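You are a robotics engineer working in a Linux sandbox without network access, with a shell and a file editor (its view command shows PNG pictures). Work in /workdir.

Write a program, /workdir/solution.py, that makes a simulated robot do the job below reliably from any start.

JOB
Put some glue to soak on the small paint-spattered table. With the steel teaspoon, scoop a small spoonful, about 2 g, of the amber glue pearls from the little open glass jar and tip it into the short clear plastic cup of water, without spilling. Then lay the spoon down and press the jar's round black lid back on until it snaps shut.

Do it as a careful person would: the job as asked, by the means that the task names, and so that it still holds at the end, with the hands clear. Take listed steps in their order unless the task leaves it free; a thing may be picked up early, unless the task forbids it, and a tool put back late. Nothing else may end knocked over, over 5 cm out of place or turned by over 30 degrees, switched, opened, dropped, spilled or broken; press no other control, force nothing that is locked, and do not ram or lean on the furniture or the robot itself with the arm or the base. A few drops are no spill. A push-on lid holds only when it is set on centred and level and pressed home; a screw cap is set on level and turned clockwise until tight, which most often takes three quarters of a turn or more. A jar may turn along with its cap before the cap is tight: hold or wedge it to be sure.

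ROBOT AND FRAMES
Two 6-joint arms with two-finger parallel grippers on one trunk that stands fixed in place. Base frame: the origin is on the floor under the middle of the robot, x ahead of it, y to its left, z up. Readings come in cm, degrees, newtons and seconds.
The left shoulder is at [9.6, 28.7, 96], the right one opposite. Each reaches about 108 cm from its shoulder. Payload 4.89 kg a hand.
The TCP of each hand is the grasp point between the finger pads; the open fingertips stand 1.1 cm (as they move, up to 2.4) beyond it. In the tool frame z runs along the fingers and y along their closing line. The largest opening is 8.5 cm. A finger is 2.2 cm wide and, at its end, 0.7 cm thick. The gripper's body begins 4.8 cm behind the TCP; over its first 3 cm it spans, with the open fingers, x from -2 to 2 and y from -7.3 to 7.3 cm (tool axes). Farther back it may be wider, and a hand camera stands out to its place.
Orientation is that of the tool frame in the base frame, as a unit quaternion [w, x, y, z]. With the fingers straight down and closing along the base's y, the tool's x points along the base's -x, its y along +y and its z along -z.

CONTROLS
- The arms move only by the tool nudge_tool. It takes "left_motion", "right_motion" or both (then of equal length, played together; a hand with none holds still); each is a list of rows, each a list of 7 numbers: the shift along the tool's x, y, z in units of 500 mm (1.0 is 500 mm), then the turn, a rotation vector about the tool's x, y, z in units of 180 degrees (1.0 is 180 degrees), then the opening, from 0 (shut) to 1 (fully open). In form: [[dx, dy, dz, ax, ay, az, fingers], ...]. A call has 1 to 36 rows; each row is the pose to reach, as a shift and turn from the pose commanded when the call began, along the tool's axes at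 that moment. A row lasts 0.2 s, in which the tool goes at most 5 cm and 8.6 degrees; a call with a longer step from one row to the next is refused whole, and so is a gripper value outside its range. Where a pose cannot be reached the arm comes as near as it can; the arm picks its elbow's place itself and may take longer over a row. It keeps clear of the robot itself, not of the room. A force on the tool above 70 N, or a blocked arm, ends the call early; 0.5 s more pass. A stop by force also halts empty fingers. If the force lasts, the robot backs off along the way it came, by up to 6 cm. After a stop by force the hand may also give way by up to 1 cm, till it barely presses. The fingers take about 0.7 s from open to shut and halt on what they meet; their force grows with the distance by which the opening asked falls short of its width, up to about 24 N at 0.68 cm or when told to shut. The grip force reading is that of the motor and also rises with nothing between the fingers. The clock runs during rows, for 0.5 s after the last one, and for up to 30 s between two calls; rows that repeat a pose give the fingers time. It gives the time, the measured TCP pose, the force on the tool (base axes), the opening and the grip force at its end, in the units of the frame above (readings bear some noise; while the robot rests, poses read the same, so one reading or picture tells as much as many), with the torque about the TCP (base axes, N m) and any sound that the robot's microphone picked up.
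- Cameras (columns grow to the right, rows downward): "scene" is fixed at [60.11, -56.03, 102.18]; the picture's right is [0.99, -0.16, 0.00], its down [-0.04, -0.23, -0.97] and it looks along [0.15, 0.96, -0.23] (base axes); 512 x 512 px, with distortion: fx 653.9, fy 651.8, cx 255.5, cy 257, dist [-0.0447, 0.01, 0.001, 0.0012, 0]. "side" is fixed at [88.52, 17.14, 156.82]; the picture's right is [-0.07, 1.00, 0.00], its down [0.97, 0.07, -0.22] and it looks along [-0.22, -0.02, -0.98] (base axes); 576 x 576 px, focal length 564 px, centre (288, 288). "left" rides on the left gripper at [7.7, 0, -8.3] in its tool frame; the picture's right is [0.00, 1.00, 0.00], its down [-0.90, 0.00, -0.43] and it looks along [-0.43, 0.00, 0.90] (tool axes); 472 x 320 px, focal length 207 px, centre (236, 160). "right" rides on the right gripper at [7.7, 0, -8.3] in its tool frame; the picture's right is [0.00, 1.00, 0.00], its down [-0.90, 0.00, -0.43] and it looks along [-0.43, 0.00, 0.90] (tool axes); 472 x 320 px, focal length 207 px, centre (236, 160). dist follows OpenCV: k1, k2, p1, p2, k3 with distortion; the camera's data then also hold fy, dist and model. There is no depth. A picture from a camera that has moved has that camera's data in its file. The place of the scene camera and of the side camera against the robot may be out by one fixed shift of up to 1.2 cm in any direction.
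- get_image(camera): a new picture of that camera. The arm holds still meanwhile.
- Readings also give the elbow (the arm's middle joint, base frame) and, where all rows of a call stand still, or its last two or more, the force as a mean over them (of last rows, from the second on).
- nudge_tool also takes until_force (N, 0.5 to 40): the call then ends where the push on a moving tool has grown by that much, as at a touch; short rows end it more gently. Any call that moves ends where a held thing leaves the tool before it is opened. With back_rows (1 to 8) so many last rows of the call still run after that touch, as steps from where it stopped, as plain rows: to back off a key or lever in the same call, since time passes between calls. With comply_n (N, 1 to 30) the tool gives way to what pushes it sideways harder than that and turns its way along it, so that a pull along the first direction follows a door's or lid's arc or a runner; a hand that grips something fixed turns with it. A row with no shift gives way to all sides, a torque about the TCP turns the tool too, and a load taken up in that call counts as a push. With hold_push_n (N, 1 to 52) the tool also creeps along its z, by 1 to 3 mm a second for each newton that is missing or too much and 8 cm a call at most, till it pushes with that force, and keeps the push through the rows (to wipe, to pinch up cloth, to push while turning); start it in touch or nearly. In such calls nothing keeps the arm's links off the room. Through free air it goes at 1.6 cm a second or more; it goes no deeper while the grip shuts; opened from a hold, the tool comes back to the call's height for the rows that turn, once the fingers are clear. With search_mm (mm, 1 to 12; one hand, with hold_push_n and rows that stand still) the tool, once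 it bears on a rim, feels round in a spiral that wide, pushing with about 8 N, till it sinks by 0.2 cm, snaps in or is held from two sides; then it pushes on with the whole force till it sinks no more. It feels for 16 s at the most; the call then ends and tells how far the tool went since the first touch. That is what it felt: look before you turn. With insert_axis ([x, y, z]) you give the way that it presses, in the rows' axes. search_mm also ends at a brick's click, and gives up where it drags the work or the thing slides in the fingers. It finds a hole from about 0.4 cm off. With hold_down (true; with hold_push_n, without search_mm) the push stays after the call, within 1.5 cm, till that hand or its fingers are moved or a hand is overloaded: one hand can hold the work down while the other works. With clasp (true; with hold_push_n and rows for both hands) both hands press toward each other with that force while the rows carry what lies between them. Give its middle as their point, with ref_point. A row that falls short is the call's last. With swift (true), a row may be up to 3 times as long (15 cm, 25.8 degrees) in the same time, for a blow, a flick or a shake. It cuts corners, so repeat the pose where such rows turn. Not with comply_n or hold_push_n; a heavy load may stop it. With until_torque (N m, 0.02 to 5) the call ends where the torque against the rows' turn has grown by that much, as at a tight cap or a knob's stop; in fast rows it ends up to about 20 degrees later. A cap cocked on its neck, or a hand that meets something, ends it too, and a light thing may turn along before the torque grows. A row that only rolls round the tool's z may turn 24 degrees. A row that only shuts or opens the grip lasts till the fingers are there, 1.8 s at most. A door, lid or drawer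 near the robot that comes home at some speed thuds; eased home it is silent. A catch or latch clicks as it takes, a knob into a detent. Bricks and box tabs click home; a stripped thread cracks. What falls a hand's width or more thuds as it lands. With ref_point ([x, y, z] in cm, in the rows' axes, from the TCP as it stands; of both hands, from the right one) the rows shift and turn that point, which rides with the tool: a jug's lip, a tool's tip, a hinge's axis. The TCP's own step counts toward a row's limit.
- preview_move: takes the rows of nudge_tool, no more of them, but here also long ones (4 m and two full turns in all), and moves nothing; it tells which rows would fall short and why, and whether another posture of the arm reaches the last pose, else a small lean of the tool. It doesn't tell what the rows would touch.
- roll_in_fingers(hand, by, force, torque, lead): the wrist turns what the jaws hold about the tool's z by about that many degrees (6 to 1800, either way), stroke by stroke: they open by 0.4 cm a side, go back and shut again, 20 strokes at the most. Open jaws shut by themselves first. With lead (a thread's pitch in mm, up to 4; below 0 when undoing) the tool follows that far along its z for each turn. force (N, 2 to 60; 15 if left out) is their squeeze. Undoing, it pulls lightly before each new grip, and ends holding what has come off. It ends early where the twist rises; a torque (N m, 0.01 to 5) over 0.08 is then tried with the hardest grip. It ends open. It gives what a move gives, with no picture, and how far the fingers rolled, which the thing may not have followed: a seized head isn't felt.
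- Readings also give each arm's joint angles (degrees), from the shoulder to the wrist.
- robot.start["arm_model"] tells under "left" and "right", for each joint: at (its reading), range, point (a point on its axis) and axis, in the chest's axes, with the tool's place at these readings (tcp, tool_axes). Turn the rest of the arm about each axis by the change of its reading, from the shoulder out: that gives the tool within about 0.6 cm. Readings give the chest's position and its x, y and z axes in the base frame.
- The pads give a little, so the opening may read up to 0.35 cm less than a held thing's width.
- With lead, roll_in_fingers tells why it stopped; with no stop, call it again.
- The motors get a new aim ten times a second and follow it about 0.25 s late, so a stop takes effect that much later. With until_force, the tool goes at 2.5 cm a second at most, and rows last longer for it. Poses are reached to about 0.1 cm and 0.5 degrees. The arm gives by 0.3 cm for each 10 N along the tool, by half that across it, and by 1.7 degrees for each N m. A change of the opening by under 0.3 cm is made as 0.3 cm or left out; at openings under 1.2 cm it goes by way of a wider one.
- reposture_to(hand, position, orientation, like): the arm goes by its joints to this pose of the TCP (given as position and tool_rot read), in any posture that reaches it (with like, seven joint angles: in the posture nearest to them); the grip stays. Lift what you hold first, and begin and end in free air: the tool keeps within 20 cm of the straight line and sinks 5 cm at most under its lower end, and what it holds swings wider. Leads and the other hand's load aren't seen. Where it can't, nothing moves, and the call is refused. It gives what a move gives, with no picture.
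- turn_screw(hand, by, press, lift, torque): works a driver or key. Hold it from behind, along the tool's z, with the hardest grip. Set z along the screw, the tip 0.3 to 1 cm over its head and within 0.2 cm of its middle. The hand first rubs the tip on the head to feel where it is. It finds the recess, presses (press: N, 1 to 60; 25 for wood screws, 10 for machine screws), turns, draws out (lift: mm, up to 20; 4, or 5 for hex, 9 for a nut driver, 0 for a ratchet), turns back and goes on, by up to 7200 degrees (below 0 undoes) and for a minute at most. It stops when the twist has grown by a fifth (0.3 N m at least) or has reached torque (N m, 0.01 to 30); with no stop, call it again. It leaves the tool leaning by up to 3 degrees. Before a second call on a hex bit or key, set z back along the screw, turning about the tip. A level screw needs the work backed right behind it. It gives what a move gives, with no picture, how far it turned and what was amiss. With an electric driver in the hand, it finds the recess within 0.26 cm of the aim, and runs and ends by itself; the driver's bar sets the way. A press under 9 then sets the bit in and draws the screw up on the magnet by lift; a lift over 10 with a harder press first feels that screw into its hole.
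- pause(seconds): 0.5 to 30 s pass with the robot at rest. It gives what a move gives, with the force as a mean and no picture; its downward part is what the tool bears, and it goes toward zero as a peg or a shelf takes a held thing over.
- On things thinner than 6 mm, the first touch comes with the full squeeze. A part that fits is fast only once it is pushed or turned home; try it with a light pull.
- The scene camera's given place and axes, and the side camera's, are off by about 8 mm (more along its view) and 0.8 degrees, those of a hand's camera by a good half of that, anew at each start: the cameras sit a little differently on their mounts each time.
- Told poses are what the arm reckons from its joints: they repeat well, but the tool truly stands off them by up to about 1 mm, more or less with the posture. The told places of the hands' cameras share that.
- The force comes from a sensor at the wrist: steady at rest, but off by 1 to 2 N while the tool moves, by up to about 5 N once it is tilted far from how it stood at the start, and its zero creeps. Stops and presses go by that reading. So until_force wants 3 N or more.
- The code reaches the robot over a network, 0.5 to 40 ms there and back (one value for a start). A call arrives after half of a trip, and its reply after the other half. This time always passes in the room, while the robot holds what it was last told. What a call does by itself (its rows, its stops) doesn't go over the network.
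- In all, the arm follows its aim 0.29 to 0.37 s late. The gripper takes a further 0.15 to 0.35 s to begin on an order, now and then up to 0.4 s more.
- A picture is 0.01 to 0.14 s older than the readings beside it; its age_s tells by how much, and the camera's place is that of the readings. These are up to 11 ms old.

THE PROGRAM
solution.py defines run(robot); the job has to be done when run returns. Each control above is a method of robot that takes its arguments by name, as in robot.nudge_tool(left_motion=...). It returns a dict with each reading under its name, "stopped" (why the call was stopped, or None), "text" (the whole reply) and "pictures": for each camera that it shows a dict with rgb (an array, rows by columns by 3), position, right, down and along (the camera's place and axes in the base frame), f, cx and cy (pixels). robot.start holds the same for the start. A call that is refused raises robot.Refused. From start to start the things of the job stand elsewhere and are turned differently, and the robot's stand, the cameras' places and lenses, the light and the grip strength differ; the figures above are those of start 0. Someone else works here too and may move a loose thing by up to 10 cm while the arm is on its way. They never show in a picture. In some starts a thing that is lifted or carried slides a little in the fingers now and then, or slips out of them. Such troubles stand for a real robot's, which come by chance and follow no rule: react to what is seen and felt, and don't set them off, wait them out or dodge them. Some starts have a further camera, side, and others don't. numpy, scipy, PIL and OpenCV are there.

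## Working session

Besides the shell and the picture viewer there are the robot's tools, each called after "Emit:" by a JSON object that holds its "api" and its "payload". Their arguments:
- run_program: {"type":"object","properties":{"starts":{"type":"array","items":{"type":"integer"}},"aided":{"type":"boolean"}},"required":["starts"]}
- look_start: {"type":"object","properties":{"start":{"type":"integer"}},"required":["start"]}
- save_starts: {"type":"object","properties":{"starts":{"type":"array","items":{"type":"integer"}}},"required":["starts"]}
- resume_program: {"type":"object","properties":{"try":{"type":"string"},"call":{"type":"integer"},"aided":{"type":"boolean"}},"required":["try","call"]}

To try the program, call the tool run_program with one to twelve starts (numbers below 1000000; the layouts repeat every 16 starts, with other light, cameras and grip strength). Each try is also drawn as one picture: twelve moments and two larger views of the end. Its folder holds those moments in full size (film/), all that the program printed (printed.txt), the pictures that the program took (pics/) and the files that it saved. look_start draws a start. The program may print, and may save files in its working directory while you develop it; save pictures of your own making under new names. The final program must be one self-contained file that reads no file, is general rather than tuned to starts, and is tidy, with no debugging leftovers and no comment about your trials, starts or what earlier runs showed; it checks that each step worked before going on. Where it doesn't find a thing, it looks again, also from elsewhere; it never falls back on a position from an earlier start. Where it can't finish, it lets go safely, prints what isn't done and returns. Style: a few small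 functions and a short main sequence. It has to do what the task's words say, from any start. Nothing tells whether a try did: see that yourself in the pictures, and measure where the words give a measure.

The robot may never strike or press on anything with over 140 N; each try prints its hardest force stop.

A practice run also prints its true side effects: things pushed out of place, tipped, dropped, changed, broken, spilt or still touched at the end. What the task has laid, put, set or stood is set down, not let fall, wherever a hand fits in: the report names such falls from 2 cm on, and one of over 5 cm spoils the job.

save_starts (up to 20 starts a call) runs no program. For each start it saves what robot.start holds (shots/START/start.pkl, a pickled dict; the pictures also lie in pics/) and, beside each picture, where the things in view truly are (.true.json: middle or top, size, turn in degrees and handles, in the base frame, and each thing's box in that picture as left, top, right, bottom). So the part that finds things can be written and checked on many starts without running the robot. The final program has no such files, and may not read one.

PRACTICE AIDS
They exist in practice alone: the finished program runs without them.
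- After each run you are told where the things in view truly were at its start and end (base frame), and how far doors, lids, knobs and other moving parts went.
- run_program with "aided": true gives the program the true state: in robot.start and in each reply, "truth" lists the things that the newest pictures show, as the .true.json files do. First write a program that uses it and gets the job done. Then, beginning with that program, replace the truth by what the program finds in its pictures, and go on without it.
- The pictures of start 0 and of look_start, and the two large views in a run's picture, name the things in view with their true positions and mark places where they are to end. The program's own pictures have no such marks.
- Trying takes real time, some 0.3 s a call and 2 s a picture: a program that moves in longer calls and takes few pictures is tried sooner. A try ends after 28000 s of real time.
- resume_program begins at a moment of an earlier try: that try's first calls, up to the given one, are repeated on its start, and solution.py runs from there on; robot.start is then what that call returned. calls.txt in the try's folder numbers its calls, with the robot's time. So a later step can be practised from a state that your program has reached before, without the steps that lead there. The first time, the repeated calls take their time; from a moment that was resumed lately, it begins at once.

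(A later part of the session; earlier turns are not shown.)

Emit:
{"api": "resume_program", "payload": {"try": "054_start109", "call": 230, "aided": true}}

```text
start 109: the program ran to its end; ended at 365 s after 5 calls; force stops 0; side effects: mug is still touched; picture: runs/055_start109/film.png
truly, at the start (base frame, cm): teaspoon middle [88.8, 40.4, 67.1], turned -9.0 degrees; glue pearls jar middle [72.8, 23.4, 68.5], turned 175.0 degrees; plastic water cup middle [77.6, 10.5, 69.9], turned -102.0 degrees; square-headed lily slat middle [55.6, 65.9, 98.2], turned 0.0 degrees; coppered lily slat middle [47.4, 65.9, 97.9], turned 0.0 degrees; pale lily slat middle [64.1, 65.9, 98.1], turned 0.0 degrees; water lily slat middle [39.5, 65.9, 97.9], turned 0.0 degrees; grape slat middle [72.9, 65.9, 98.0], turned 0.0 degrees; laurel slat middle [31.8, 65.8, 97.6], turned 0.0 degrees; paint rag middle [73.3, 45.6, 67.9], its own corners [[65.0, 44.1, 65.7], [78.7, 41.1, 66.4], [81.0, 46.0, 66.4], [68.0, 49.4, 66.1]], 36% lying open; silvered olive slat middle [24.0, 65.8, 97.5], turned 0.0 degrees; rinsing mug middle [81.0, 52.4, 69.6], turned 135.0 degrees; plastic palette middle [84.3, 37.0, 66.2], turned -90.0 degrees; bead string middle [19.7, 61.9, 65.7]
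truly, at the end (base frame, cm): teaspoon middle [86.2, 41.6, 67.0], turned -13.0 degrees; glue pearls jar middle [72.8, 23.4, 68.5], turned 175.0 degrees; plastic water cup middle [77.6, 10.5, 69.9], turned -102.0 degrees; plastic palette middle [84.4, 36.9, 66.2], turned -90.0 degrees; rinsing mug middle [80.8, 52.9, 69.6], turned 135.0 degrees; paint rag middle [73.0, 45.2, 67.8], its own corners [[64.4, 40.5, 65.6], [78.5, 41.0, 66.4], [81.1, 46.3, 66.6], [67.9, 49.4, 66.1]], 43% lying open; white paint pot middle [104.6, 45.2, 70.6], turned -91.0 degrees; red paint pot middle [104.6, 39.2, 70.6], turned -89.0 degrees; red pot lid middle [104.6, 39.2, 73.6], turned -89.0 degrees; raw sienna paint pot middle [104.6, 51.1, 70.6], turned -88.0 degrees; dark blue paint pot middle [104.6, 33.3, 70.6], turned -92.0 degrees; raw sienna pot lid middle [104.6, 51.1, 73.6], turned -88.0 degrees; dark blue pot lid middle [104.6, 33.3, 73.6], turned -92.0 degrees; wicker basket middle [104.2, 41.2, 79.2], turned -88.0 degrees; speckled pot tray middle [107.6, 42.2, 67.3], turned -90.0 degrees; glue pearls lid middle [88.0, 19.0, 66.6], turned -90.0 degrees
```

```bash
cd /workdir && cp dev/f.py solution.py; cat runs/055_start109/log.txt; python -c "
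import cv2,numpy as np
a=cv2.imread('runs/055_start109/a.png')[130:400,150:450]; b=cv2.imread('runs/055_start109/b.png')
cv2.imwrite('v.png',np.hstack([cv2.resize(a,(711,640),interpolation=cv2.INTER_CUBIC),cv2.resize(b,(944,640),interpolation=cv2.INTER_CUBIC)]))"
```

```text
 361 start [84.24, 42.33, 70.09] F [-0.2, -0.7, 0.6] T [0.05, -0.1, -0.01] w 3.01 None
 361 [[ 0.96 -0.25  0.15]
 [-0.25 -0.97 -0.04]
 [ 0.16  0.   -0.99]]
 361 {'name': 'teaspoon', 'centre': [86.2, 41.6, 67.0], 'size': [14.0, 2.9, 1.4], 'yaw': -13.0, 'tilt': 13, 'foot_top_z': [65.7, 68.2], 'handles': [[84.4, 42.0, 66.9]]}
 361 {'name': 'plastic palette', 'centre': [84.4, 36.9, 66.2], 'size': [19.3, 26.9, 0.5], 'yaw': -90.0, 'tilt': 0, 'foot_top_z': [66.0, 66.5]}
 361 {'name': 'rinsing mug', 'centre': [81.0, 52.5, 69.6], 'size': [11.5, 8.0, 7.2], 'yaw': 135.0, 'tilt': 0, 'foot_top_z': [66.0, 73.2]}
 361 {'name': 'paint rag', 'centre': [73.0, 45.1, 67.8], 'corners': [[80.8, 47.3, 68.9], [67.1, 52.3, 66.7], [64.4, 40.5, 65.6], [76.5, 39.6, 66.5]], 'top_z': 70.6, 'own_corners': [[64.4, 40.5, 65.6], [78.5, 41.0, 66.4], [81.0, 46.1, 66.5], [68.0, 49.4, 66.1]], 'lies_open': 0.42}
 363 feel [84.26, 42.4, 68.89] F [-0.6, 0.6, 0.3] T [-0.11, -0.06, 0.01] w 3.01 stopped in row 7 (left hand): the force on the tool changed by as much as was asked; the commanded pose now lies on the row's line, as far along as the tool got
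 363 pause [84.26, 42.39, 68.93] F [-0.4, 0.7, 0.0] T [-0.15, -0.05, -0.01] w 3.01 None
```

View /workdir/v.png

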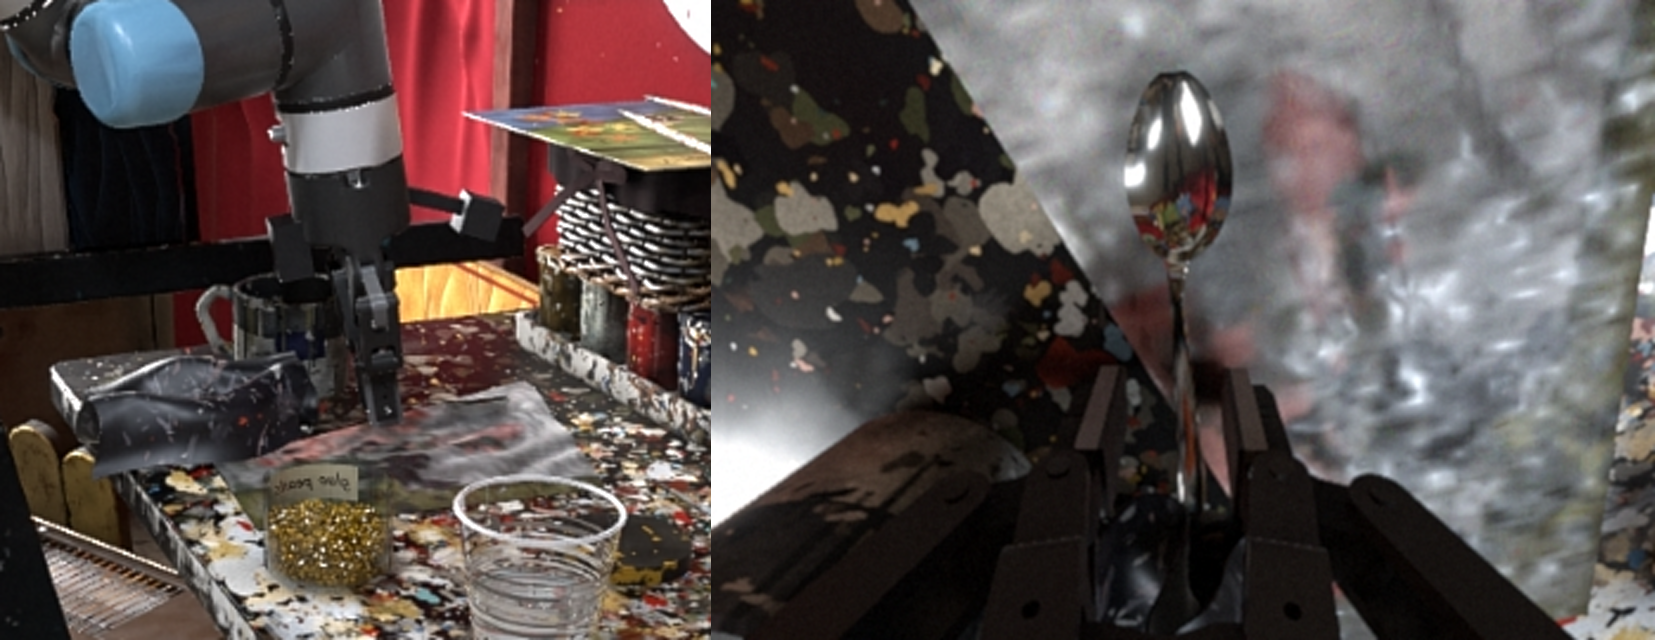

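```bash
cd /workdir && md5sum solution.py dev/f.py dev/final_054.py && wc -l solution.py && ls runs | tail -20 && for n in 99 100 101 102 103 104 105 106 107 108 109 110; do echo "== $n"; ls runs/054_start$n; cat runs/054_start$n/printed.txt | head -20; tail -1 runs/054_start$n/calls.txt | cut -c1-200; done
```

```text
89da26975a17985f6d93089f12442bd4  solution.py
89da26975a17985f6d93089f12442bd4  dev/f.py
89da26975a17985f6d93089f12442bd4  dev/final_054.py
863 solution.py
051_start13
051_start14
051_start15
051_start16
051_start9
052_start96
053_start87
054_start100
054_start101
054_start102
054_start103
054_start104
054_start105
054_start106
054_start107
054_start108
054_start109
054_start110
054_start99
055_start109
== 99
calls.txt
film
film.png
pics
printed.txt
solution.py
About 2.0 g of pearls tipped into the cup.
199 311.4 s nudge_tool
== 100
calls.txt
film
film.png
pics
printed.txt
solution.py
About 2.2 g of pearls tipped into the cup.
133 213.0 s nudge_tool
== 101
calls.txt
film
film.png
pics
printed.txt
solution.py
About 2.0 g of pearls tipped into the cup.
279 422.6 s nudge_tool
== 102
calls.txt
film
film.png
pics
printed.txt
solution.py
About 1.9 g of pearls tipped into the cup.
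146 235.9 s nudge_tool
== 103
calls.txt
film
film.png
pics
printed.txt
solution.py
About 1.8 g of pearls tipped into the cup.
179 302.7 s nudge_tool
== 104
calls.txt
film
film.png
pics
printed.txt
solution.py
About 2.2 g of pearls tipped into the cup.
325 524.2 s nudge_tool
== 105
calls.txt
film
film.png
pics
printed.txt
solution.py
About 2.4 g of pearls tipped into the cup.
149 252.8 s nudge_tool
== 106
calls.txt
film
film.png
pics
printed.txt
solution.py
About 2.2 g of pearls tipped into the cup.
261 418.7 s nudge_tool
== 107
calls.txt
film
film.png
pics
printed.txt
solution.py
About 1.7 g of pearls tipped into the cup.
168 283.8 s nudge_tool
== 108
calls.txt
film
film.png
pics
printed.txt
solution.py
About 2.1 g of pearls tipped into the cup.
131 235.7 s nudge_tool
== 109
calls.txt
film
film.png
pics
printed.txt
solution.py
About 1.6 g of pearls tipped into the cup.
609 950.9 s nudge_tool
== 110
calls.txt
film
film.png
pics
printed.txt
solution.py
About 2.3 g of pearls tipped into the cup.
312 492.9 s nudge_tool
```

```bash
cd /workdir && sed -n 1,450p solution.py
```

```text
"""Spoon about 2 g of glue pearls into the cup of water, lay the spoon down and snap the lid onto the jar.

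The left arm does the work and finds everything with its own camera. Lengths are in cm, angles in degrees.
"""
import contextlib
import itertools

import cv2
import numpy as np
from scipy.optimize import least_squares
from scipy.spatial.transform import Rotation

UP = np.array([0.0, 0.0, 1.0])
SHOULDER = np.array([9.6, 28.7])
PARK = np.array([48.0, -15.0, 108.0])   # the idle right hand waits here
TABLE_GUESS = 66.0                      # only seeds the measurement of the table's height
WORKSPACE = np.array([82.0, 28.0]), 24  # middle and half width of the area searched

# Hand poses to look round from: x, y, z, heading, pitch.
LOOKOUTS = [(72, 27, 92, 180, 0), (80, 34, 89, 250, 0), (88, 38, 90, 270, 0), (82, 40, 90, 180, 15),
            (84, 28, 89, 180, 0), (86, 28, 90, 95, 0), (78, 20, 88, 110, 0), (70, 22, 88, 180, 20),
            (76, 26, 86, 180, -15)]
SECOND_LOOKOUTS = [(68, 36, 90, 180, 0), (74, 42, 90, 260, 0), (86, 42, 91, 230, 10), (88, 30, 90, 180, 10),
                   (86, 16, 90, 130, 10), (74, 12, 90, 100, 0), (66, 16, 90, 180, 0)]

FULL_WIDTH = 8.5                        # of the open fingers
FINGERTIP = 2.4                         # beyond the TCP, with the fingers nearly shut
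# The hand's largest step and turn per row.
BRISK, GENTLE, SLOW = (3.5, 7.0), (1.2, 3.0), (0.5, 2.5)

# The spoon's frame: x toward the bowl, z up, origin on the surface that it lies on, under its middle.
SPOON_TIP = np.array([7.0, 0.0, 1.07])
SPOON_GRIP = np.array([-2.2, 0.0, 2.5])
SPOON_SPREAD = [0.3, 0.3, 0, 3, 0, 0]   # of the search for its pose on the table
# What a slipping spoon can fall into: the lowest and highest rest for its tip, and the height of the rim.
VESSELS = {'jar': (1.2, 3.3, 5.0), 'cup': (0.3, 0.8, 7.85)}
# Stations of the spoon's tip: distance beyond the vessel's middle, height over the table, pitch.
CARRY, CHECK, ENTER = (2.5, 10.5, 12), (1.5, 7.5, 15), (1.5, 5.5, 25)
FARTHEST = (0.5, 11, -10)               # needs more reach than any station does, however the spoon has slid
DIP = [(0.0, 4.5, 50), (-0.3, 3.8, 60), (-0.3, 1.3, 60)]
SWEEP = [(1.0, 1.1, 50), (2.3, 1.3, 38), (2.3, 2.8, 28), (1.9, 4.0, 26)]
TIP_BACK = [CARRY, CHECK, ENTER, (0.0, 4.5, 50), (0.0, 4.5, 75), (0.0, 8.0, 50), CARRY]
POUR = [(0.0, 9.3, 20), (-0.3, 8.3, 35), (-0.3, 7.5, 50), (-0.3, 7.3, 65), (-0.3, 7.3, 80)]
WITHDRAW = [(0.0, 10, 60), (1.0, 11, 35), CARRY]
DOSE, LEEWAY = 2.0, 0.3                 # grams
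HEAP = 0.68                             # grams in a heap at the spoon's tip, per square of its length

LID_SEATED = 4.66                       # the lid's lower edge is below this height once it has sunk over the jar's lip


class Unfinished(Exception):
    """A step of the job cannot be completed."""


# ---------------------------------------------------------------- seeing

def blur(image, sigma):
    return cv2.GaussianBlur(image, (0, 0), sigma)


def slopes(image, sigma):
    """Gradient of log brightness per channel, as complex numbers (down + i * right)."""
    level = blur(np.log(image + 20), sigma)
    return np.gradient(level, axis=0) + 1j * np.gradient(level, axis=1)


def sample(image, pixels):
    pixels = pixels.astype(np.float32)
    return np.concatenate([cv2.remap(image, pixels[i:i + 30000], None, cv2.INTER_LINEAR)
                           for i in range(0, len(pixels), 30000)])


class Camera:
    """The hand camera when it took a picture; `fix` is the shift and turn of its mount."""

    def __init__(self, picture, fix):
        axes = np.array([picture['right'], picture['down'], picture['along']]).T
        self.origin = picture['position'] + axes @ fix[:3]
        self.axes = axes @ Rotation.from_rotvec(fix[3:6]).as_matrix()
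        self.focal = picture['f']
        self.middle = np.array([picture['cx'], picture['cy']]) - 0.5

    def project(self, points):
        q = (points - self.origin) @ self.axes
        return q[..., :2] / np.maximum(q[..., 2:], 0.1) * self.focal + self.middle

    def on_plane(self, pixels, z):
        rays = np.c_[(pixels - self.middle) / self.focal, np.ones(len(pixels))] @ self.axes.T
        return self.origin + rays * ((z - self.origin[2]) / rays[:, 2:])


class View(Camera):
    """A picture, less the rows that the fingers reach into, with the directions of its edges."""

    def __init__(self, picture, fix):
        super().__init__(picture, fix)
        self.rgb = picture['rgb'].astype(np.float32)
        self.clear = np.zeros(self.rgb.shape[:2], np.float32)
        self.clear[2:185, 2:-2] = 1
        s = slopes(self.rgb, 0.7)
        edges = (s ** 2).mean(axis=2) / (blur((np.abs(s) ** 2).mean(axis=2), 1.5) + 0.04 ** 2) * self.clear
        self.edges = np.dstack([edges.real, edges.imag, self.clear]).astype(np.float32)


def calibrate(pictures):
    """The camera's fix and the table's height at which the table's pattern agrees in all pictures."""
    sift = cv2.SIFT_create(1000, contrastThreshold=0.02, enable_precise_upscale=True)
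    marks = [sift.detectAndCompute(cv2.cvtColor(p['rgb'], cv2.COLOR_RGB2GRAY), None) for p in pictures]
    pairs = []
    for i, j in itertools.combinations(range(len(pictures)), 2):
        matches = cv2.BFMatcher().knnMatch(marks[i][1], marks[j][1], k=2)
        spots = [marks[i][0][a.queryIdx].pt + marks[j][0][a.trainIdx].pt
                 for a, b in matches if a.distance < 0.75 * b.distance]
        pairs.append((i, j, np.reshape(spots, (-1, 4))))

    def misfit(x):
        cameras = [Camera(p, x) for p in pictures]
        return np.concatenate([cameras[i].on_plane(spots[:, :2], x[6]) - cameras[j].on_plane(spots[:, 2:], x[6])
                               for i, j, spots in pairs])[:, :2]

    x = np.r_[np.zeros(6), TABLE_GUESS]
    for scale in (0.5, 0.1, 0.04):
        near = np.linalg.norm(misfit(x), axis=1) < 8 * scale
        if near.sum() < 200:
            raise Unfinished('the table top was not found')
        x = least_squares(lambda x: misfit(x)[near].ravel(), x, loss='cauchy', f_scale=scale, x_scale='jac').x
    return x[:6], x[6]


def top_map(views, feature, centre, half, cell, z):
    """A feature of the views as seen from above on the plane at height z, averaged; and each cell's x, y."""
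    steps = np.arange(-half, half, cell)
    x, y = np.meshgrid(centre[0] + steps, centre[1] + steps, indexing='ij')
    total = count = 0
    for view in views:
        pixels = view.project(np.dstack([x, y, np.full_like(x, z)]))
        seen = sample(view.clear, pixels)
        total, count = total + feature(sample(view.rgb, pixels), cell) * seen, count + seen
    return (total / np.maximum(count, min(len(views), 3))).astype(np.float32), np.dstack([x, y])


def white_line(image, cell):
    level = np.log(image.min(axis=2) + 20)
    window = np.ones((2 * round(0.45 / cell) + 1,) * 2)
    return np.minimum(cv2.morphologyEx(level, cv2.MORPH_TOPHAT, window), 0.6) * (level > 4.6)


def amber(image, cell):
    r, g, b = blur(image, 0.08 / cell).transpose(2, 0, 1)
    return np.clip(((g - b) / (g + b + 10) - 0.25) * 5, 0, 1) * (r > g) * (r < 1.9 * g)


def plain_dark(image, cell):
    busy = blur(np.abs(slopes(image, 0.06 / cell)).mean(axis=2), 0.1 / cell) / cell
    tint = np.ptp(image, axis=2) / (image.mean(axis=2) + 20)
    return np.exp(-(busy / 0.5) ** 2 - (tint / 0.25) ** 2 - (image.mean(axis=2) / 90) ** 4)


def detail(image, cell):
    level = blur(np.log(image + 20), 0.1 / cell)
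    return (level - blur(level, 1 / cell)).transpose(2, 0, 1)


def edge_match(views, outlines):
    """How well edges in the views run along each of the outlines (outlines x points x 3)."""
    total = count = 0
    for view in views:
        pixels = view.project(outlines)
        du, dv = np.moveaxis(np.gradient(pixels, axis=1), 2, 0)
        real, imag, seen = np.moveaxis(sample(view.edges, pixels), 2, 0)
        total += ((real * (du * du - dv * dv) - imag * 2 * du * dv) / (du * du + dv * dv + 1e-9)).mean(axis=1)
        count += seen.mean(axis=1)
    return np.maximum(total, 0) / np.maximum(count, 0.7 * min(len(views), 3))


def grid(*ranges):
    return np.stack(np.meshgrid(*ranges), axis=-1).reshape(-1, len(ranges))


def climb(score, tries, spread):
    """The best parameters and their score, by a narrowing random search about the best tries."""
    rng = np.random.default_rng(0)
    for scale in (1, 1, 0.5, 0.25, 0.1):
        best = tries[np.argsort(-score(tries))[:30]]
        tries = np.vstack([best, *(best + rng.normal(size=(30, *best.shape)) * spread * scale)])
    scores = score(tries)
    return tries[scores.argmax()], scores.max()


def circles(centres, radius, z):
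    ring = radius * np.exp(1j * np.linspace(0, 2 * np.pi, 90))
    return np.dstack([centres[:, :1] + ring.real, centres[:, 1:] + ring.imag, np.full((len(centres), 90), z)])


# Round things: what marks them, its height, rings (from, to, weight) to weigh it by, sharp rims (radius, height).
ROUND = {'cup': (white_line, 7.85, [(3.5, 3.9, 1), (3.0, 3.35, -0.5), (4.05, 4.4, -0.5)], [(3.5, 7.85), (3.88, 7.85)]),
         'jar': (amber, 2.3, [(1.0, 2.95, 0.7), (3.05, 4.0, -0.7)], [(3.38, 5.0), (3.3, 4.9), (3.22, 4.8)]),
         'lid': (plain_dark, 1.1, [(1.5, 3.4, 1), (3.5, 4.6, -2)], [(3.57, 1.05)])}


def find_round(views, name, table, centre, reach):
    """The x, y of the cup, jar or lid within reach of centre, or None."""
    feature, height, rings, rims = ROUND[name]
    cell = 0.15 if reach > 8 else 0.08
    field, places = top_map(views, feature, centre, reach + 5, cell, table + height)
    n = int(5 / cell)
    radius = np.hypot(*np.mgrid[-n:n + 1, -n:n + 1]) * cell
    bands = [(np.clip(np.minimum(radius - a, b - radius) / cell + 0.5, 0, 1), weight) for a, b, weight in rings]
    score = cv2.filter2D(field, -1, sum(band * weight / band.sum() for band, weight in bands))[n:-n, n:-n]
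    rough = places[n:-n, n:-n][np.unravel_index(score.argmax(), score.shape)]
    if score.max() < 0.17:
        return None

    def fit(tries):
        match = np.mean([edge_match(views, circles(tries, r, table + z)) for r, z in rims], axis=0)
        return match * np.exp(-((tries - rough) ** 2).sum(axis=1) / 2)

    return climb(fit, rough + np.mgrid[-1:1:0.08, -1:1:0.08].reshape(2, -1).T, 0.1)[0]


def spoon_outline():
    """One side of the handle and the rim of the bowl, in the spoon's frame."""
    u, t = np.linspace(-6.9, 2.5, 25), np.linspace(2.85, -2.85, 40)
    side = np.c_[u, np.interp(u, [-4, -1, 2.5], [0.38, 0.26, 0.2]),
                 np.interp(u, [-7, -4, -1, 1, 2.5], [0.2, 0.37, 1.07, 1.4, 1.4])]
    return side, np.c_[4.68 + 2.29 * np.cos(t), np.sin(t) * (1.41 - 0.14 * np.cos(t)), np.full(40, SPOON_TIP[2])]


def spoon_match(views, place, bowl=0.5):
    """How well the spoon's outline shows when `place` maps its points to each try; `bowl` is that part's weight."""
    side, rim = spoon_outline()
    handle = (edge_match(views, place(side)) + edge_match(views, place(side * [1, -1, 1]))) / 2
    return handle ** (1 - bowl) * edge_match(views, place(rim)) ** bowl


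def lying(poses):
    """Maps points of the spoon to where they are if it lies at these poses (x, y, z, heading, pitch, overturned)."""
    def place(points):
        height = np.where(poses[:, 5:], 1.58 - 0.05 * points[:, 0] - points[:, 2], points[:, 2])
        side = (points[:, 0] + 1j * height) * np.exp(-1j * np.radians(poses[:, 4:5]))
        plan = (side.real + 1j * points[:, 1]) * np.exp(1j * np.radians(poses[:, 3:4]))
        return poses[:, None, :3] + np.dstack([plan.real, plan.imag, side.imag])
    return place


def find_spoon(views, table, centre, reach, least):
    """The pose of the spoon on the table, or None. Unlike paint, polished steel looks different from each place."""
    cell, z = 0.15, table + 0.3
    mean, places = top_map(views, detail, centre, reach + 9, cell, z)
    square, _ = top_map(views, lambda image, cell: detail(image, cell) ** 2, centre, reach + 9, cell, z)
    shine = blur(np.log(np.maximum(square - mean ** 2, 0).mean(axis=0) + 0.04 ** 2) / 2, 1)
    u, t = np.linspace(-6.6, 1.8, 8), np.exp(1j * np.linspace(-2.4, 2.4, 8))
    probes = np.r_[u, u + 1.3j * (-1) ** np.arange(8),
                   4.8 + 1.4 * t.real + 0.7j * t.imag, 4.8 + 3.2 * t.real + 2.4j * t.imag]

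    def contrast(poses):
        cells = (lying(poses)(np.c_[probes.real, probes.imag, np.zeros(32)])[..., :2] - places[0, 0]) / cell
        handle, beside, bowl, around = sample(shine, cells[..., ::-1]).reshape(-1, 4, 8).mean(axis=2).T
        return np.sqrt(np.maximum(handle - beside, 0) * np.maximum(bowl - around, 0))

    steps = np.arange(-reach, reach, 0.5)
    tries = grid(centre[0] + steps, centre[1] + steps, z, np.arange(0, 360, 6), 0, 0)
    tries = tries[np.argsort(-np.concatenate([contrast(part) for part in np.array_split(tries, 30)]))[:4000]]
    tries = np.vstack([tries, tries + [0, 0, 0, 0, 0, 1]])
    pose, score = climb(lambda poses: np.sqrt(contrast(poses) * spoon_match(views, lying(poses))),
                        tries, SPOON_SPREAD)
    sides = [climb(lambda poses: spoon_match(views, lying(poses)), np.r_[pose[:5], side][None], SPOON_SPREAD)
             for side in (0, 1)]
    return sides[int(sides[1][1] > 1.19 * sides[0][1])][0] if score > least else None


def find_leaning_spoon(views, table, places):
    """The pose of the spoon with its tip in one of the vessels and its handle on the rim, or None."""
    x, y, low, high, rim = np.repeat([[*places[name], *VESSELS[name]] for name in VESSELS], 25000, axis=0).T
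    rng = np.random.default_rng(0)
    height, (ahead, aside, heading) = rng.uniform(low, high), rng.uniform([0, -1.5, 0], [3.3, 1.5, 360], (len(x), 3)).T
    tip = x + 1j * y + (ahead + 1j * aside) * np.exp(1j * np.radians(heading))
    pitch = np.degrees(np.arctan2(rim + 0.4 - height, ahead + 3.6))
    tries = np.c_[tip.real, tip.imag, table + height, heading, pitch, 0 * pitch]
    tries[:, :3] = lying(tries)(-SPOON_TIP[None])[:, 0]
    pose, score = climb(lambda poses: spoon_match(views, lying(poses), bowl=0.25), tries, [0.2, 0.2, 0.2, 2, 2, 0])
    return pose if score > 0.4 else None


def refind_spoon(view, pose):
    """The spoon's pose if one close view shows it near this one, else None."""
    pose, score = climb(lambda poses: spoon_match([view], lying(poses)), pose[None], SPOON_SPREAD)
    return pose if score > 0.41 else None


def spoon_in_hand(position, rotation, grips):
    """Maps points of the spoon to where they are if a hand at this pose holds it in these grips (slide, pitch, yaw)."""
    frames = (rotation * downward(0).inv() * Rotation.from_euler('YZ', grips[:, 1:], degrees=True)).as_matrix()
    return lambda points: position + (points - SPOON_GRIP - grips[:, None, :1] * [1, 0, 0]) @ frames.transpose(0, 2, 1)


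def find_grip(view, change, position, rotation):
    """The held spoon's grip, or None. `change` is how much each pixel varied as the hand swayed: least on the spoon."""
    moving, rim, middle = change / (change + 15) * 3 - 1, spoon_outline()[1], np.array([4.7, 0, SPOON_TIP[2]])

    def fit(grips):
        def ring(size):
            return spoon_in_hand(position, rotation, grips)(middle + (rim - middle) * size)
        rise = [sample(moving, view.project(ring(0.98 + d))) - sample(moving, view.project(ring(0.98 - d)))
                for d in (0.04, 0.1, 0.25)]
        return np.mean(rise, axis=(0, 2)) + edge_match([view], ring(0.98)) / 2

    grip, score = climb(fit, grid(np.arange(-1.6, 3.5, 0.2), np.arange(-20, 31, 2), 0), [0.1, 1, 0.5])
    return grip if score > 0.8 else None


def grams_in_bowl(view, place):
    """The weight of the pearls in the spoon, from how far their heap reaches back from its tip."""
    along, across = np.meshgrid(np.arange(0.2, 3.4, 0.05), np.linspace(-0.8, 0.8, 33))
    points = place(SPOON_TIP + np.c_[-along.ravel(), across.ravel(), np.zeros(along.size)])
    pearls = amber(sample(view.rgb, view.project(points).reshape(*along.shape, 2)), 0.05)
    disc = cv2.getStructuringElement(cv2.MORPH_ELLIPSE, (13, 13))
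    heap = blur(cv2.morphologyEx(pearls, cv2.MORPH_CLOSE, disc), 2) > 0.3
    return HEAP * (3.2 * heap.mean()) ** 2


def has_shifted(before, now, point):
    """Whether the pattern that a held thing showed round a point has moved in the picture since."""
    column, row = before.project(point).astype(int)
    match = cv2.matchTemplate(now.rgb[row - 55:row + 55, column - 65:column + 65],
                              before.rgb[row - 30:row + 30, column - 40:column + 40], cv2.TM_CCOEFF_NORMED)
    return match.max() > match[22:29, 22:29].max() + 0.03


# ---------------------------------------------------------------- moving

def turned(heading, pitch=0.0):
    return Rotation.from_euler('ZY', [heading, pitch], degrees=True)


def downward(heading, pitch=0.0):
    """The fingers down and the camera toward the heading; pitch lowers the camera's side."""
    return turned(heading, pitch) * Rotation.from_euler('x', 180, degrees=True)


def fresh_pitch(heading):
    """How far the spoon points down in the fingers when gripped at this heading."""
    return 4.5 + 4.5 * np.cos(np.radians(heading))


class Arm:
    """One arm with its camera. A pose is a position and a rotation of the TCP."""

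    def __init__(self, robot, side):
        self.robot, self.side = robot, side
        self.opening, self.holding, self.snapped, self.pace, self.fix = 1.0, None, False, BRISK, np.zeros(6)
        self.read(robot.start)

    def read(self, reply):
        self.position = np.array(reply[self.side + '_position'], float)
        self.rotation = Rotation.from_quat(np.roll(reply[self.side + '_tool_rot'], -1))
        self.width = reply[self.side + '_width']
        self.snapped |= 'snap' in reply['text']
        self.fell_short = 'out of reach' in reply['text']
        if self.holding and self.width < self.opening * FULL_WIDTH + 0.12:
            self.holding = None

    def rows(self, poses):
        back = self.rotation.inv()
        rows = [np.r_[back.apply(p - self.position) / 50, (back * r).as_rotvec() / np.pi, self.opening].tolist()
                for p, r in poses]
        return {self.side + '_motion': rows}

    def send(self, poses, **options):
        reply = self.robot.nudge_tool(**self.rows(poses), **options)
        self.read(reply)
        return reply['stopped']

    def path(self, stations, step, turn):
        p, r = self.position, self.rotation
        for position, rotation in stations:
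            twist = (r.inv() * rotation).as_rotvec()
            n = int(max(np.linalg.norm(position - p) / step, np.degrees(np.linalg.norm(twist)) / turn)) + 1
            yield from ((p + (position - p) * k / n, r * Rotation.from_rotvec(twist * k / n)) for k in range(1, n + 1))
            p, r = position, rotation
        yield p, r

    def go(self, *stations, pace=None, until_slip=False):
        """Move through free air in straight lines, as far as the arm reaches."""
        step, turn = pace or self.pace
        poses = list(self.path(stations, step, turn))
        while poses:
            part = poses[:min(36, int(170 / turn))]
            stopped, done = self.send(part), len(part)
            if stopped and 'left the tool' not in stopped:
                raise Unfinished('the arm was stopped: ' + stopped)
            if self.fell_short or until_slip and not self.holding:
                return
            if stopped:
                gaps = [np.linalg.norm(p - self.position) + (r.inv() * self.rotation).magnitude() for p, r in part]
                done = 1 + np.argmin(gaps)
            poses = list(self.path(poses[done:done + 1], step, turn))[:-1] + poses[done + 1:]

    def feel(self, position, force=4.0, step=0.3):
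        """Move straight toward the position; True if something was touched on the way."""
        step = max(step, np.linalg.norm(position - self.position) / 33)
        return bool(self.send(list(self.path([(position, self.rotation)], step, 5)), until_force=force))

    def rise(self, height, pace=None):
        self.go((self.position + height * UP, self.rotation), pace=pace)

    def fingers(self, opening):
        self.opening, self.holding = opening, None
        self.send([(self.position, self.rotation)] * 5)

    def grip(self, name, opening, least, most):
        """Close the fingers; True if they stop at a width between least and most."""
        self.fingers(opening)
        if least < self.width < most:
            self.holding = name
        return self.holding == name

    def press(self, force, **options):
        """Push along the fingers; True if a snap has been heard by now."""
        self.send([(self.position, self.rotation)] * 10, hold_push_n=force, **options)
        return self.snapped

    def reaches(self, *poses):
        return 'fall short' not in self.robot.preview_move(**self.rows(poses))['text']

    def picture(self):
        return self.robot.get_image(camera=self.side)['pictures'][self.side]

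    def look(self, *stations, pace=None):
        self.go(*stations, pace=pace)
        return View(self.picture(), self.fix)

    def sway_look(self):
        """The mean view of three pictures from a little apart, and how much each pixel changes among them."""
        position, rotation, pictures = self.position, self.rotation, []
        for sway in (0.7, -0.7, 0):
            self.go((position + rotation.apply([0, sway, 0]), rotation), pace=SLOW)
            pictures.append(self.picture())
        frames = np.float32([picture['rgb'] for picture in pictures])
        return View(dict(pictures[-1], rgb=frames.mean(axis=0)), self.fix), frames.std(axis=0).mean(axis=2)


# ---------------------------------------------------------------- the job

class Job:
    """The steps of the job. Each makes one attempt from whatever state it finds and returns whether that worked."""

    def __init__(self, robot):
        self.arm = Arm(robot, 'left')
        self.table = None     # its height
```

```bash
cd /workdir && sed -n 450,900p solution.py
```

```text
        self.table = None     # its height
        self.hub = None       # free air over the table, for large turns
        self.at = {}          # where the things stand, as far as known
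        self.heading = {}     # the hand's heading for work at each of them
        self.grip = None      # slide, pitch and yaw of the held spoon
        self.loaded = False   # whether it may have pearls in it
        self.tilt = 45        # the pitch from which on pearls are tipped off it
        self.bed = None       # the pose in which it was first picked up
        self.lid = None       # the hand's position, rotation and view as it gripped the lid

    def above(self, xy, height):
        return np.array([xy[0], xy[1], self.table + height])

    def go_to_hub(self, raised=0):
        """Ends with the camera toward the shoulder, from where the wrist turns equally far both ways."""
        if self.hub is None:
            return
        arm, hub = self.arm, self.hub + raised * UP
        if arm.position[2] < hub[2] - 1:
            arm.rise(hub[2] - arm.position[2])
        facing = np.angle(complex(*SHOULDER - hub[:2]), deg=True)
        arm.go((np.r_[hub[:2], arm.position[2]], arm.rotation), (hub, downward(facing)))

    def survey(self, *names):
        """Look over the table, from a second set of places too if need be, and note where the named things are."""
        pictures = []
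        self.go_to_hub(raised=7)
        for lookouts in (LOOKOUTS, SECOND_LOOKOUTS):
            for *position, heading, pitch in lookouts:
                self.arm.go((np.array(position, float), downward(heading, pitch)))
                pictures.append(self.arm.picture())
            if self.table is None:
                self.arm.fix, self.table = calibrate(pictures)
            views = [View(picture, self.arm.fix) for picture in pictures]
            for name in names:
                self.at[name] = (self.spot_spoon(views) if name == 'spoon' else
                                 find_round(views[-len(lookouts):], name, self.table, *WORKSPACE))
            names = [name for name in names if self.at[name] is None]
            if not names:
                return
        raise Unfinished('not found: ' + ', '.join(names))

    def find_things(self):
        self.survey('spoon', 'jar', 'cup', 'lid')
        self.hub = self.above([np.mean([place[0] for place in self.at.values()]) - 2, self.at['spoon'][1] - 2], 13)
        return True

    def locate(self, name, stations):
        """Look at a round thing from the stations(xy), following it until it is seen where it is expected."""
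        for _ in range(5):
            views = [self.arm.look(pose) for pose in stations(self.at[name])]
            found = find_round(views, name, self.table, self.at[name], 3)
            if found is None:
                found = find_round(views, name, self.table, self.at[name], 12)
            if found is None:
                self.survey(name)
                continue
            moved, self.at[name] = np.linalg.norm(found - self.at[name]), found
            if moved < 1:
                return found
        raise Unfinished('the %s does not stay in view' % name)

    def aim(self, name, others, footprint, gap, poses):
        """Choose the heading for work at a thing: the poses() in reach, the footprint a gap clear of the others."""
        def cost(heading):
            points = complex(*self.at[name]) + footprint * np.exp(1j * np.radians(heading))
            room = min([gap] + [np.abs(points - complex(*self.at[other])).min() for other in others])
            return abs(heading - 180) / 60 - room

        for self.heading[name] in sorted(range(100, 261, 5), key=cost):
            if self.arm.reaches(*poses()):
                return
        raise Unfinished('the %s is out of reach' % name)

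    # ---- spoon

    def spot_spoon(self, views):
        """The spoon's pose on the table, or else in a vessel into which it may have fallen."""
        pose = find_spoon(views, self.table, *WORKSPACE, least=0.54 if len(views) > len(LOOKOUTS) else 0.58)
        if pose is None and self.bed is not None:
            views = [self.arm.look((self.above(self.at[name] + step, 16), downward(180)))
                     for name in VESSELS for step in ([3, 5], [8, 0], [5, -5])]
            pose = find_leaning_spoon(views, self.table, self.at)
        return pose

    def spoon_poses(self, pose, slide=0.0):
        """Two looking poses over a spoon and the pose to grip it in. The wrist leans away from the table's back."""
        heading, pitch = pose[3:5]
        grip = pose[:3] + turned(heading, pitch).apply(SPOON_GRIP + [slide, 0, 0])
        upright = downward(heading, pitch - fresh_pitch(heading))
        leaning = Rotation.from_euler('y', -20, degrees=True) * downward(heading)
        return [(grip + leaning.apply([0, 0, -back]), leaning) for back in (10, 4.5)] + [(grip, upright)]

    def turn_to_spoon(self, pose):
        """Turn at the hub as near to the spoon's heading as the wrist can. Returns the turn that is left over."""
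        self.go_to_hub()
        for offset in np.outer([0, -3, 3, -6, 6, -9, 9, -12, 12], [0, 0, 0, 1, 0, 0]):
            margins = pose + offset + np.outer([-2, 2], [0, 0, 0, 1, 0, 0])
            if all(self.arm.reaches((self.hub, downward(p[3])), *self.spoon_poses(p)) for p in margins):
                self.arm.go((self.hub, downward(pose[3] + offset[3])))
                return offset
        raise Unfinished('the spoon is out of reach')

    def sight_spoon(self, pose, offset):
        """Look at the spoon from near and from nearer. Returns its pose, or None if it is not there."""
        for stage in (0, 1):
            found = refind_spoon(self.arm.look(self.spoon_poses(pose + offset)[stage]), pose)
            if found is None:
                self.arm.go(self.spoon_poses(pose + offset)[0])
                return None
            pose = found
        return pose

    def level_spoon(self, pose):
        """Press the end of the handle flat: a spoon that has fallen may lie aslant, and would roll in the fingers."""
        arm, rotation = self.arm, downward(pose[3], -20 * np.cos(np.radians(pose[3])))
        touch = pose[:3] + turned(pose[3]).apply([-5.5, 0, 0]) - rotation.apply([0, 0, FINGERTIP])
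        arm.fingers(0)
        arm.go((touch + 2 * UP, rotation), pace=GENTLE)
        arm.feel(touch - 0.5 * UP)
        arm.rise(2, SLOW)
        arm.opening = 0.35

    def turn_over(self, pose):
        """Fingers that close aslant roll the handle onto its edge, from where the spoon sinks onto its back."""
        arm, heading = self.arm, (pose[3] - 90) % 180 + 90
        spot, across = pose[:3] + turned(pose[3]).apply([-4.5, 0, 0]), turned(heading).apply([0, 1, 0])[:2]

        def crowding(side):
            return side * across @ [3, 1] + 3 * (np.linalg.norm(spot[:2] + 9 * side * across - self.at['jar']) < 8)

        def fingertips(height, lean):
            rotation = turned(heading, -10 * np.cos(np.radians(heading))) * Rotation.from_euler('x', 180 + lean, True)
            return spot + height * UP - rotation.apply([0, 0, FINGERTIP]), rotation

        lean, arm.opening = -30 * min((-1, 1), key=crowding), 0.22
        self.go_to_hub()
        arm.go((self.hub, downward(heading)), fingertips(8, 0), fingertips(5, lean))
        arm.feel(fingertips(0, lean)[0])
        arm.fingers(0)
        arm.go(fingertips(2.5, lean), fingertips(2.5, 0), pace=SLOW)
        arm.feel(fingertips(0, 0)[0])
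        arm.fingers(0.35)
        arm.rise(3, SLOW)

    def pinch_spoon(self, pose, slide=0.0):
        """Grip the handle with the fingertips just off what it rests on."""
        arm, (grip, upright) = self.arm, self.spoon_poses(pose, slide)[2]
        arm.go((grip + 1.2 * UP, upright), pace=GENTLE)
        arm.feel(grip - 0.8 * UP)
        if arm.position[2] < grip[2] + 0.4:
            arm.rise(0.15)
            if not arm.grip('spoon', 0, 0.55, 1.2):
                arm.fingers(0.35)
        self.grip = np.array([slide, 0, 0])
        arm.rise(1.5, SLOW)

    def nearest_vessel(self, pose):
        return min(VESSELS, key=lambda name: np.linalg.norm(self.at[name] - pose[:2]))

    def fish_out_spoon(self, pose):
        """Grip the handle outside the vessel's rim and lift it out. Pearls that it takes from the jar go back."""
        arm, name = self.arm, self.nearest_vessel(pose)
        self.pinch_spoon(pose, -0.5 if name == 'jar' else -2.8)
        arm.rise(VESSELS[name][2], GENTLE)
        arm.go((arm.position, downward(pose[3])), pace=GENTLE)
        if name == 'jar':
            self.loaded, arm.pace = True, GENTLE
            if abs(pose[3] - self.heading.get('jar', np.inf)) > 60:
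                self.go_to_hub()
                self.aim_at_jar()
            self.tip_back()

    def lift_spoon(self, pose, offset):
        """Pick the spoon up off the table, after a close look. One that lies face down is only turned over."""
        pose = self.sight_spoon(pose, offset)
        if pose is not None and pose[5]:
            self.turn_over(pose)
            return
        if pose is not None and self.bed is not None:
            self.level_spoon(pose + offset)
            pose = self.sight_spoon(pose, offset)
        if pose is not None:
            self.bed = pose + offset if self.bed is None else self.bed
            self.pinch_spoon(pose + offset)
            self.arm.go(*self.spoon_poses(pose + offset)[1::-1], pace=GENTLE)

    def take_spoon(self):
        """Pick the spoon up from wherever it is. Only a grip taken on the table is fit for scooping."""
        if self.arm.holding:
            return True
        self.arm.opening, self.arm.pace, self.loaded = 0.35, BRISK, False
        if 'spoon' not in self.at:
            self.survey('spoon')
        pose = self.at.pop('spoon')
        offset = self.turn_to_spoon(pose)
        if pose[4]:
            self.arm.go(*self.spoon_poses(pose + offset, -2)[:2])
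            self.fish_out_spoon(pose + offset)
        else:
            self.lift_spoon(pose, offset)
        self.go_to_hub()
        return self.arm.holding and not pose[4]

    def see_held_spoon(self):
        """Measure how the spoon sits in the fingers. Returns the grams in its bowl, or None if it is not seen there."""
        arm = self.arm
        for _ in range(3):
            if arm.width < 0.36:    # gone, or rolled onto its edge
                break
            view, change = arm.sway_look()
            grip = find_grip(view, change, arm.position, arm.rotation)
            if grip is not None and arm.width >= 0.36:
                self.grip = grip
                return grams_in_bowl(view, spoon_in_hand(arm.position, arm.rotation, grip[None]))
        return None

    def spoon_sits_well(self):
        """Whether the spoon sits in the fingers much as it does when freshly gripped."""
        fresh = fresh_pitch(self.bed[3])
        return self.see_held_spoon() is not None and abs(self.grip[0]) < 0.8 and abs(self.grip[1] - fresh) < 10

    def tip_poses(self, name, path):
        """TCP poses that lead the tip of the held spoon along a path over a vessel. The hand never leans backward."""
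        path = [(ahead, height, max(pitch, self.grip[1])) for ahead, height, pitch in path]
        heading, from_tip = self.heading[name], SPOON_GRIP + [self.grip[0], 0, 0] - SPOON_TIP
        tool = Rotation.from_euler('YZ', self.grip[1:], degrees=True).inv() * downward(0)
        return [(self.above(self.at[name], height) + turned(heading).apply([ahead, 0, 0])
                 + turned(heading, pitch).apply(from_tip), turned(heading, pitch) * tool)
                for ahead, height, pitch in path]

    def lead_tip(self, name, path, pace=GENTLE):
        if self.arm.holding:
            self.arm.go(*self.tip_poses(name, path), pace=pace, until_slip=True)
            if self.arm.fell_short:
                raise Unfinished('the %s is out of reach' % name)

    def aim_at_jar(self):
        self.aim('jar', ['cup'], np.arange(-13, 17), 9, lambda: self.tip_poses('jar', [FARTHEST] + DIP + SWEEP))

    def scoop(self):
        """One stroke through the pearls; what is too much is tipped back, a little at a time. Returns the grams."""
        arm = self.arm
        self.locate('cup', lambda xy: [(self.above(xy + [3, 7], 18), downward(180))])
        self.locate('jar', lambda xy: [(self.above(xy + [4, side], 15), downward(180)) for side in (-7, 7)])
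        self.aim_at_jar()
        self.lead_tip('jar', [CARRY], BRISK)
        if not self.spoon_sits_well():
            return 0
        self.loaded, arm.pace = True, GENTLE
        self.lead_tip('jar', [CARRY, CHECK, ENTER] + DIP[:-1])
        self.lead_tip('jar', DIP[-1:] + SWEEP, SLOW)
        for pitch in range(self.tilt, 60):
            self.lead_tip('jar', [(0.5, 4.5, pitch)], (1.0, 1.5))
            self.lead_tip('jar', [ENTER, CHECK])
            grams = self.see_held_spoon() or 0
            if grams < DOSE + LEEWAY:
                break
            self.lead_tip('jar', [ENTER])
        self.tilt = min(self.tilt, pitch - 2)
        self.lead_tip('jar', [CARRY])
        return grams

    def pour(self):
        """Tip the spoon over the cup until it is seen empty, provided that it arrives there with the whole dose."""
        self.aim('cup', [], np.zeros(1), 0, lambda: self.tip_poses('cup', [FARTHEST] + POUR + WITHDRAW))
        self.locate('cup', lambda xy: self.tip_poses('cup', [CARRY]))
        grams = self.see_held_spoon()
        if not self.arm.holding:    # a spoon that fell into the cup took its load along
            self.survey('spoon')
            return self.at['spoon'][4] > 0 and self.nearest_vessel(self.at['spoon']) == 'cup'
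        if grams is None or abs(grams - DOSE) > 1.5 * LEEWAY:
            return False
        for _ in range(3):
            self.lead_tip('cup', POUR, (0.7, 3.0))
            self.lead_tip('cup', WITHDRAW)
            if (self.see_held_spoon() or 0) < 0.1:
                self.loaded, self.arm.pace = False, BRISK
                print('About %.1f g of pearls tipped into the cup.' % grams)
                return True
        raise Unfinished('pearls cling to the spoon')

    def tip_back(self):
        """Return to the jar whatever the spoon may hold."""
        if self.loaded:
            self.lead_tip('jar', TIP_BACK)
            self.loaded, self.arm.pace = False, BRISK

    def spoon_glue(self):
        """After a failed attempt the pearls go back into the jar, and a spoon that has slid is laid down to regrip."""
        grams = self.scoop() if self.take_spoon() else 0
        if abs(grams - DOSE) < LEEWAY and self.pour():
            return True
        self.tip_back()
        if self.arm.holding and not (grams > 0.2 and self.spoon_sits_well()):
            self.lay_spoon()
        return False

    def lay_spoon(self):
        """Lay the spoon where it was picked up, and look that it lies there."""
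        arm = self.arm
        self.take_spoon()
        if not arm.holding:
            return False
        self.go_to_hub()
        high, low, (rest, upright) = self.spoon_poses(self.bed)
        arm.go((self.hub, downward(self.bed[3])), high)
        self.see_held_spoon()
        arm.go(low, (rest + 2.2 * UP, upright), pace=GENTLE)
        set_down = arm.holding and arm.feel(rest - UP, force=5)
        arm.fingers(0.35)
        arm.rise(1.5, SLOW)
        slid = np.r_[turned(self.bed[3]).apply([self.grip[0], 0, 0]), 0, 0, 0]
        found = refind_spoon(arm.look(low, high, pace=GENTLE), self.bed - slid)
        self.go_to_hub()
        return set_down and found is not None

    # ---- lid

    def lid_pose(self, name, height, back=0.0, side=0.0):
        """The hand upright over a thing, or so far back and aside from it."""
        rotation = downward(self.heading[name])
        return self.above(self.at[name], height) - rotation.apply([back, side, 0]), rotation

    def aim_lid(self, name, others, height):
        self.aim(name, others, 1j * np.arange(-7.5, 8), 6.5, lambda: [self.lid_pose(name, h) for h in (12, height)])

    def take_lid(self):
        """Feel for the table on both sides of the lid, then grip the lid by its rim."""
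        arm = self.arm
        if arm.holding:
            return True
        arm.opening = 1.0
        if 'lid' not in self.at:
            self.survey('lid')
        self.aim_lid('lid', ['jar', 'cup'], 1)
        self.locate('lid', lambda xy: [self.lid_pose('lid', 11, back=2)])
        self.aim_lid('lid', ['jar', 'cup'], 1)
        arm.go(self.lid_pose('lid', 10))
        middle = self.above(self.at.pop('lid'), 0)
        if arm.feel(middle + 0.3 * UP) and arm.position[2] < self.table + 1.5:
            arm.rise(0.6)
            if arm.grip('lid', 0.75, 6.95, 7.5):
                self.lid = arm.position, arm.rotation, arm.look()
            else:
                arm.fingers(1.0)
        arm.rise(self.table + 11.5 - arm.position[2], GENTLE)
        return arm.holding

    def put_lid_back(self):
        arm, (position, rotation, _) = self.arm, self.lid
        arm.go((self.above(position, 11.5), rotation))
        arm.feel(position - UP, force=5)
        arm.fingers(1.0)
        arm.rise(10, GENTLE)
        self.at['lid'] = position[:2]

    def set_lid(self):
        """Set the lid on the jar and feel round until it has sunk over the lip. A lid that sits askew is taken anew."""
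        arm = self.arm
        if not self.take_lid():
            return False
        gripped, _, view = self.lid
        seat = gripped[2] + LID_SEATED
        self.aim_lid('jar', ['cup'], 5)
        self.locate('jar', lambda xy: [self.lid_pose('jar', 11.5, 7, side) for side in (5, 0, -5)])
        if not has_shifted(view, arm.look(self.lid_pose('jar', 11)), gripped) and arm.holding:
            arm.feel(self.lid_pose('jar', 5)[0], force=3, step=0.2)
            if arm.holding and arm.position[2] > seat:
                arm.press(9, search_mm=3)
            if arm.holding and arm.position[2] < seat:
                self.at['jar'] = arm.position[:2]
                arm.fingers(1.0)
                arm.rise(4, GENTLE)
                return True
            arm.rise(5, SLOW)
        if arm.holding:
            self.put_lid_back()
        return False

    def press_lid(self):
        """Press the middle of the lid with shut fingers, no harder than it takes."""
        arm = self.arm
        arm.fingers(0)
        arm.go(self.lid_pose('jar', 9))
        snapped = arm.feel(self.lid_pose('jar', 6.5)[0]) and any(arm.press(force) for force in (20, 35, 50))
        arm.rise(6, GENTLE)
        return snapped

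    def let_go(self):
        """Put down what the hand still holds."""
        if self.arm.holding == 'spoon':
            self.lay_spoon()
        if self.arm.holding == 'lid':
            self.put_lid_back()


def run(robot):
    job = Job(robot)
    steps = [('find the things', job.find_things, 1), ('put the glue to soak', job.spoon_glue, 15),
             ('lay the spoon down', job.lay_spoon, 8), ('set the lid on the jar', job.set_lid, 8),
             ('press the lid shut', job.press_lid, 3)]
    try:
        Arm(robot, 'right').go((PARK, downward(180)))
        while steps:
            _, step, attempts = steps[0]
            if not any(step() for _ in range(attempts)):
                raise Unfinished('no attempt worked')
            steps.pop(0)
    except (Unfinished, robot.Refused) as problem:
        print('Not done: %s (%s).' % (', '.join(name for name, _, _ in steps), problem))
    for step in (job.tip_back, job.let_go, job.go_to_hub):
        with contextlib.suppress(Unfinished, robot.Refused):
            step()
```

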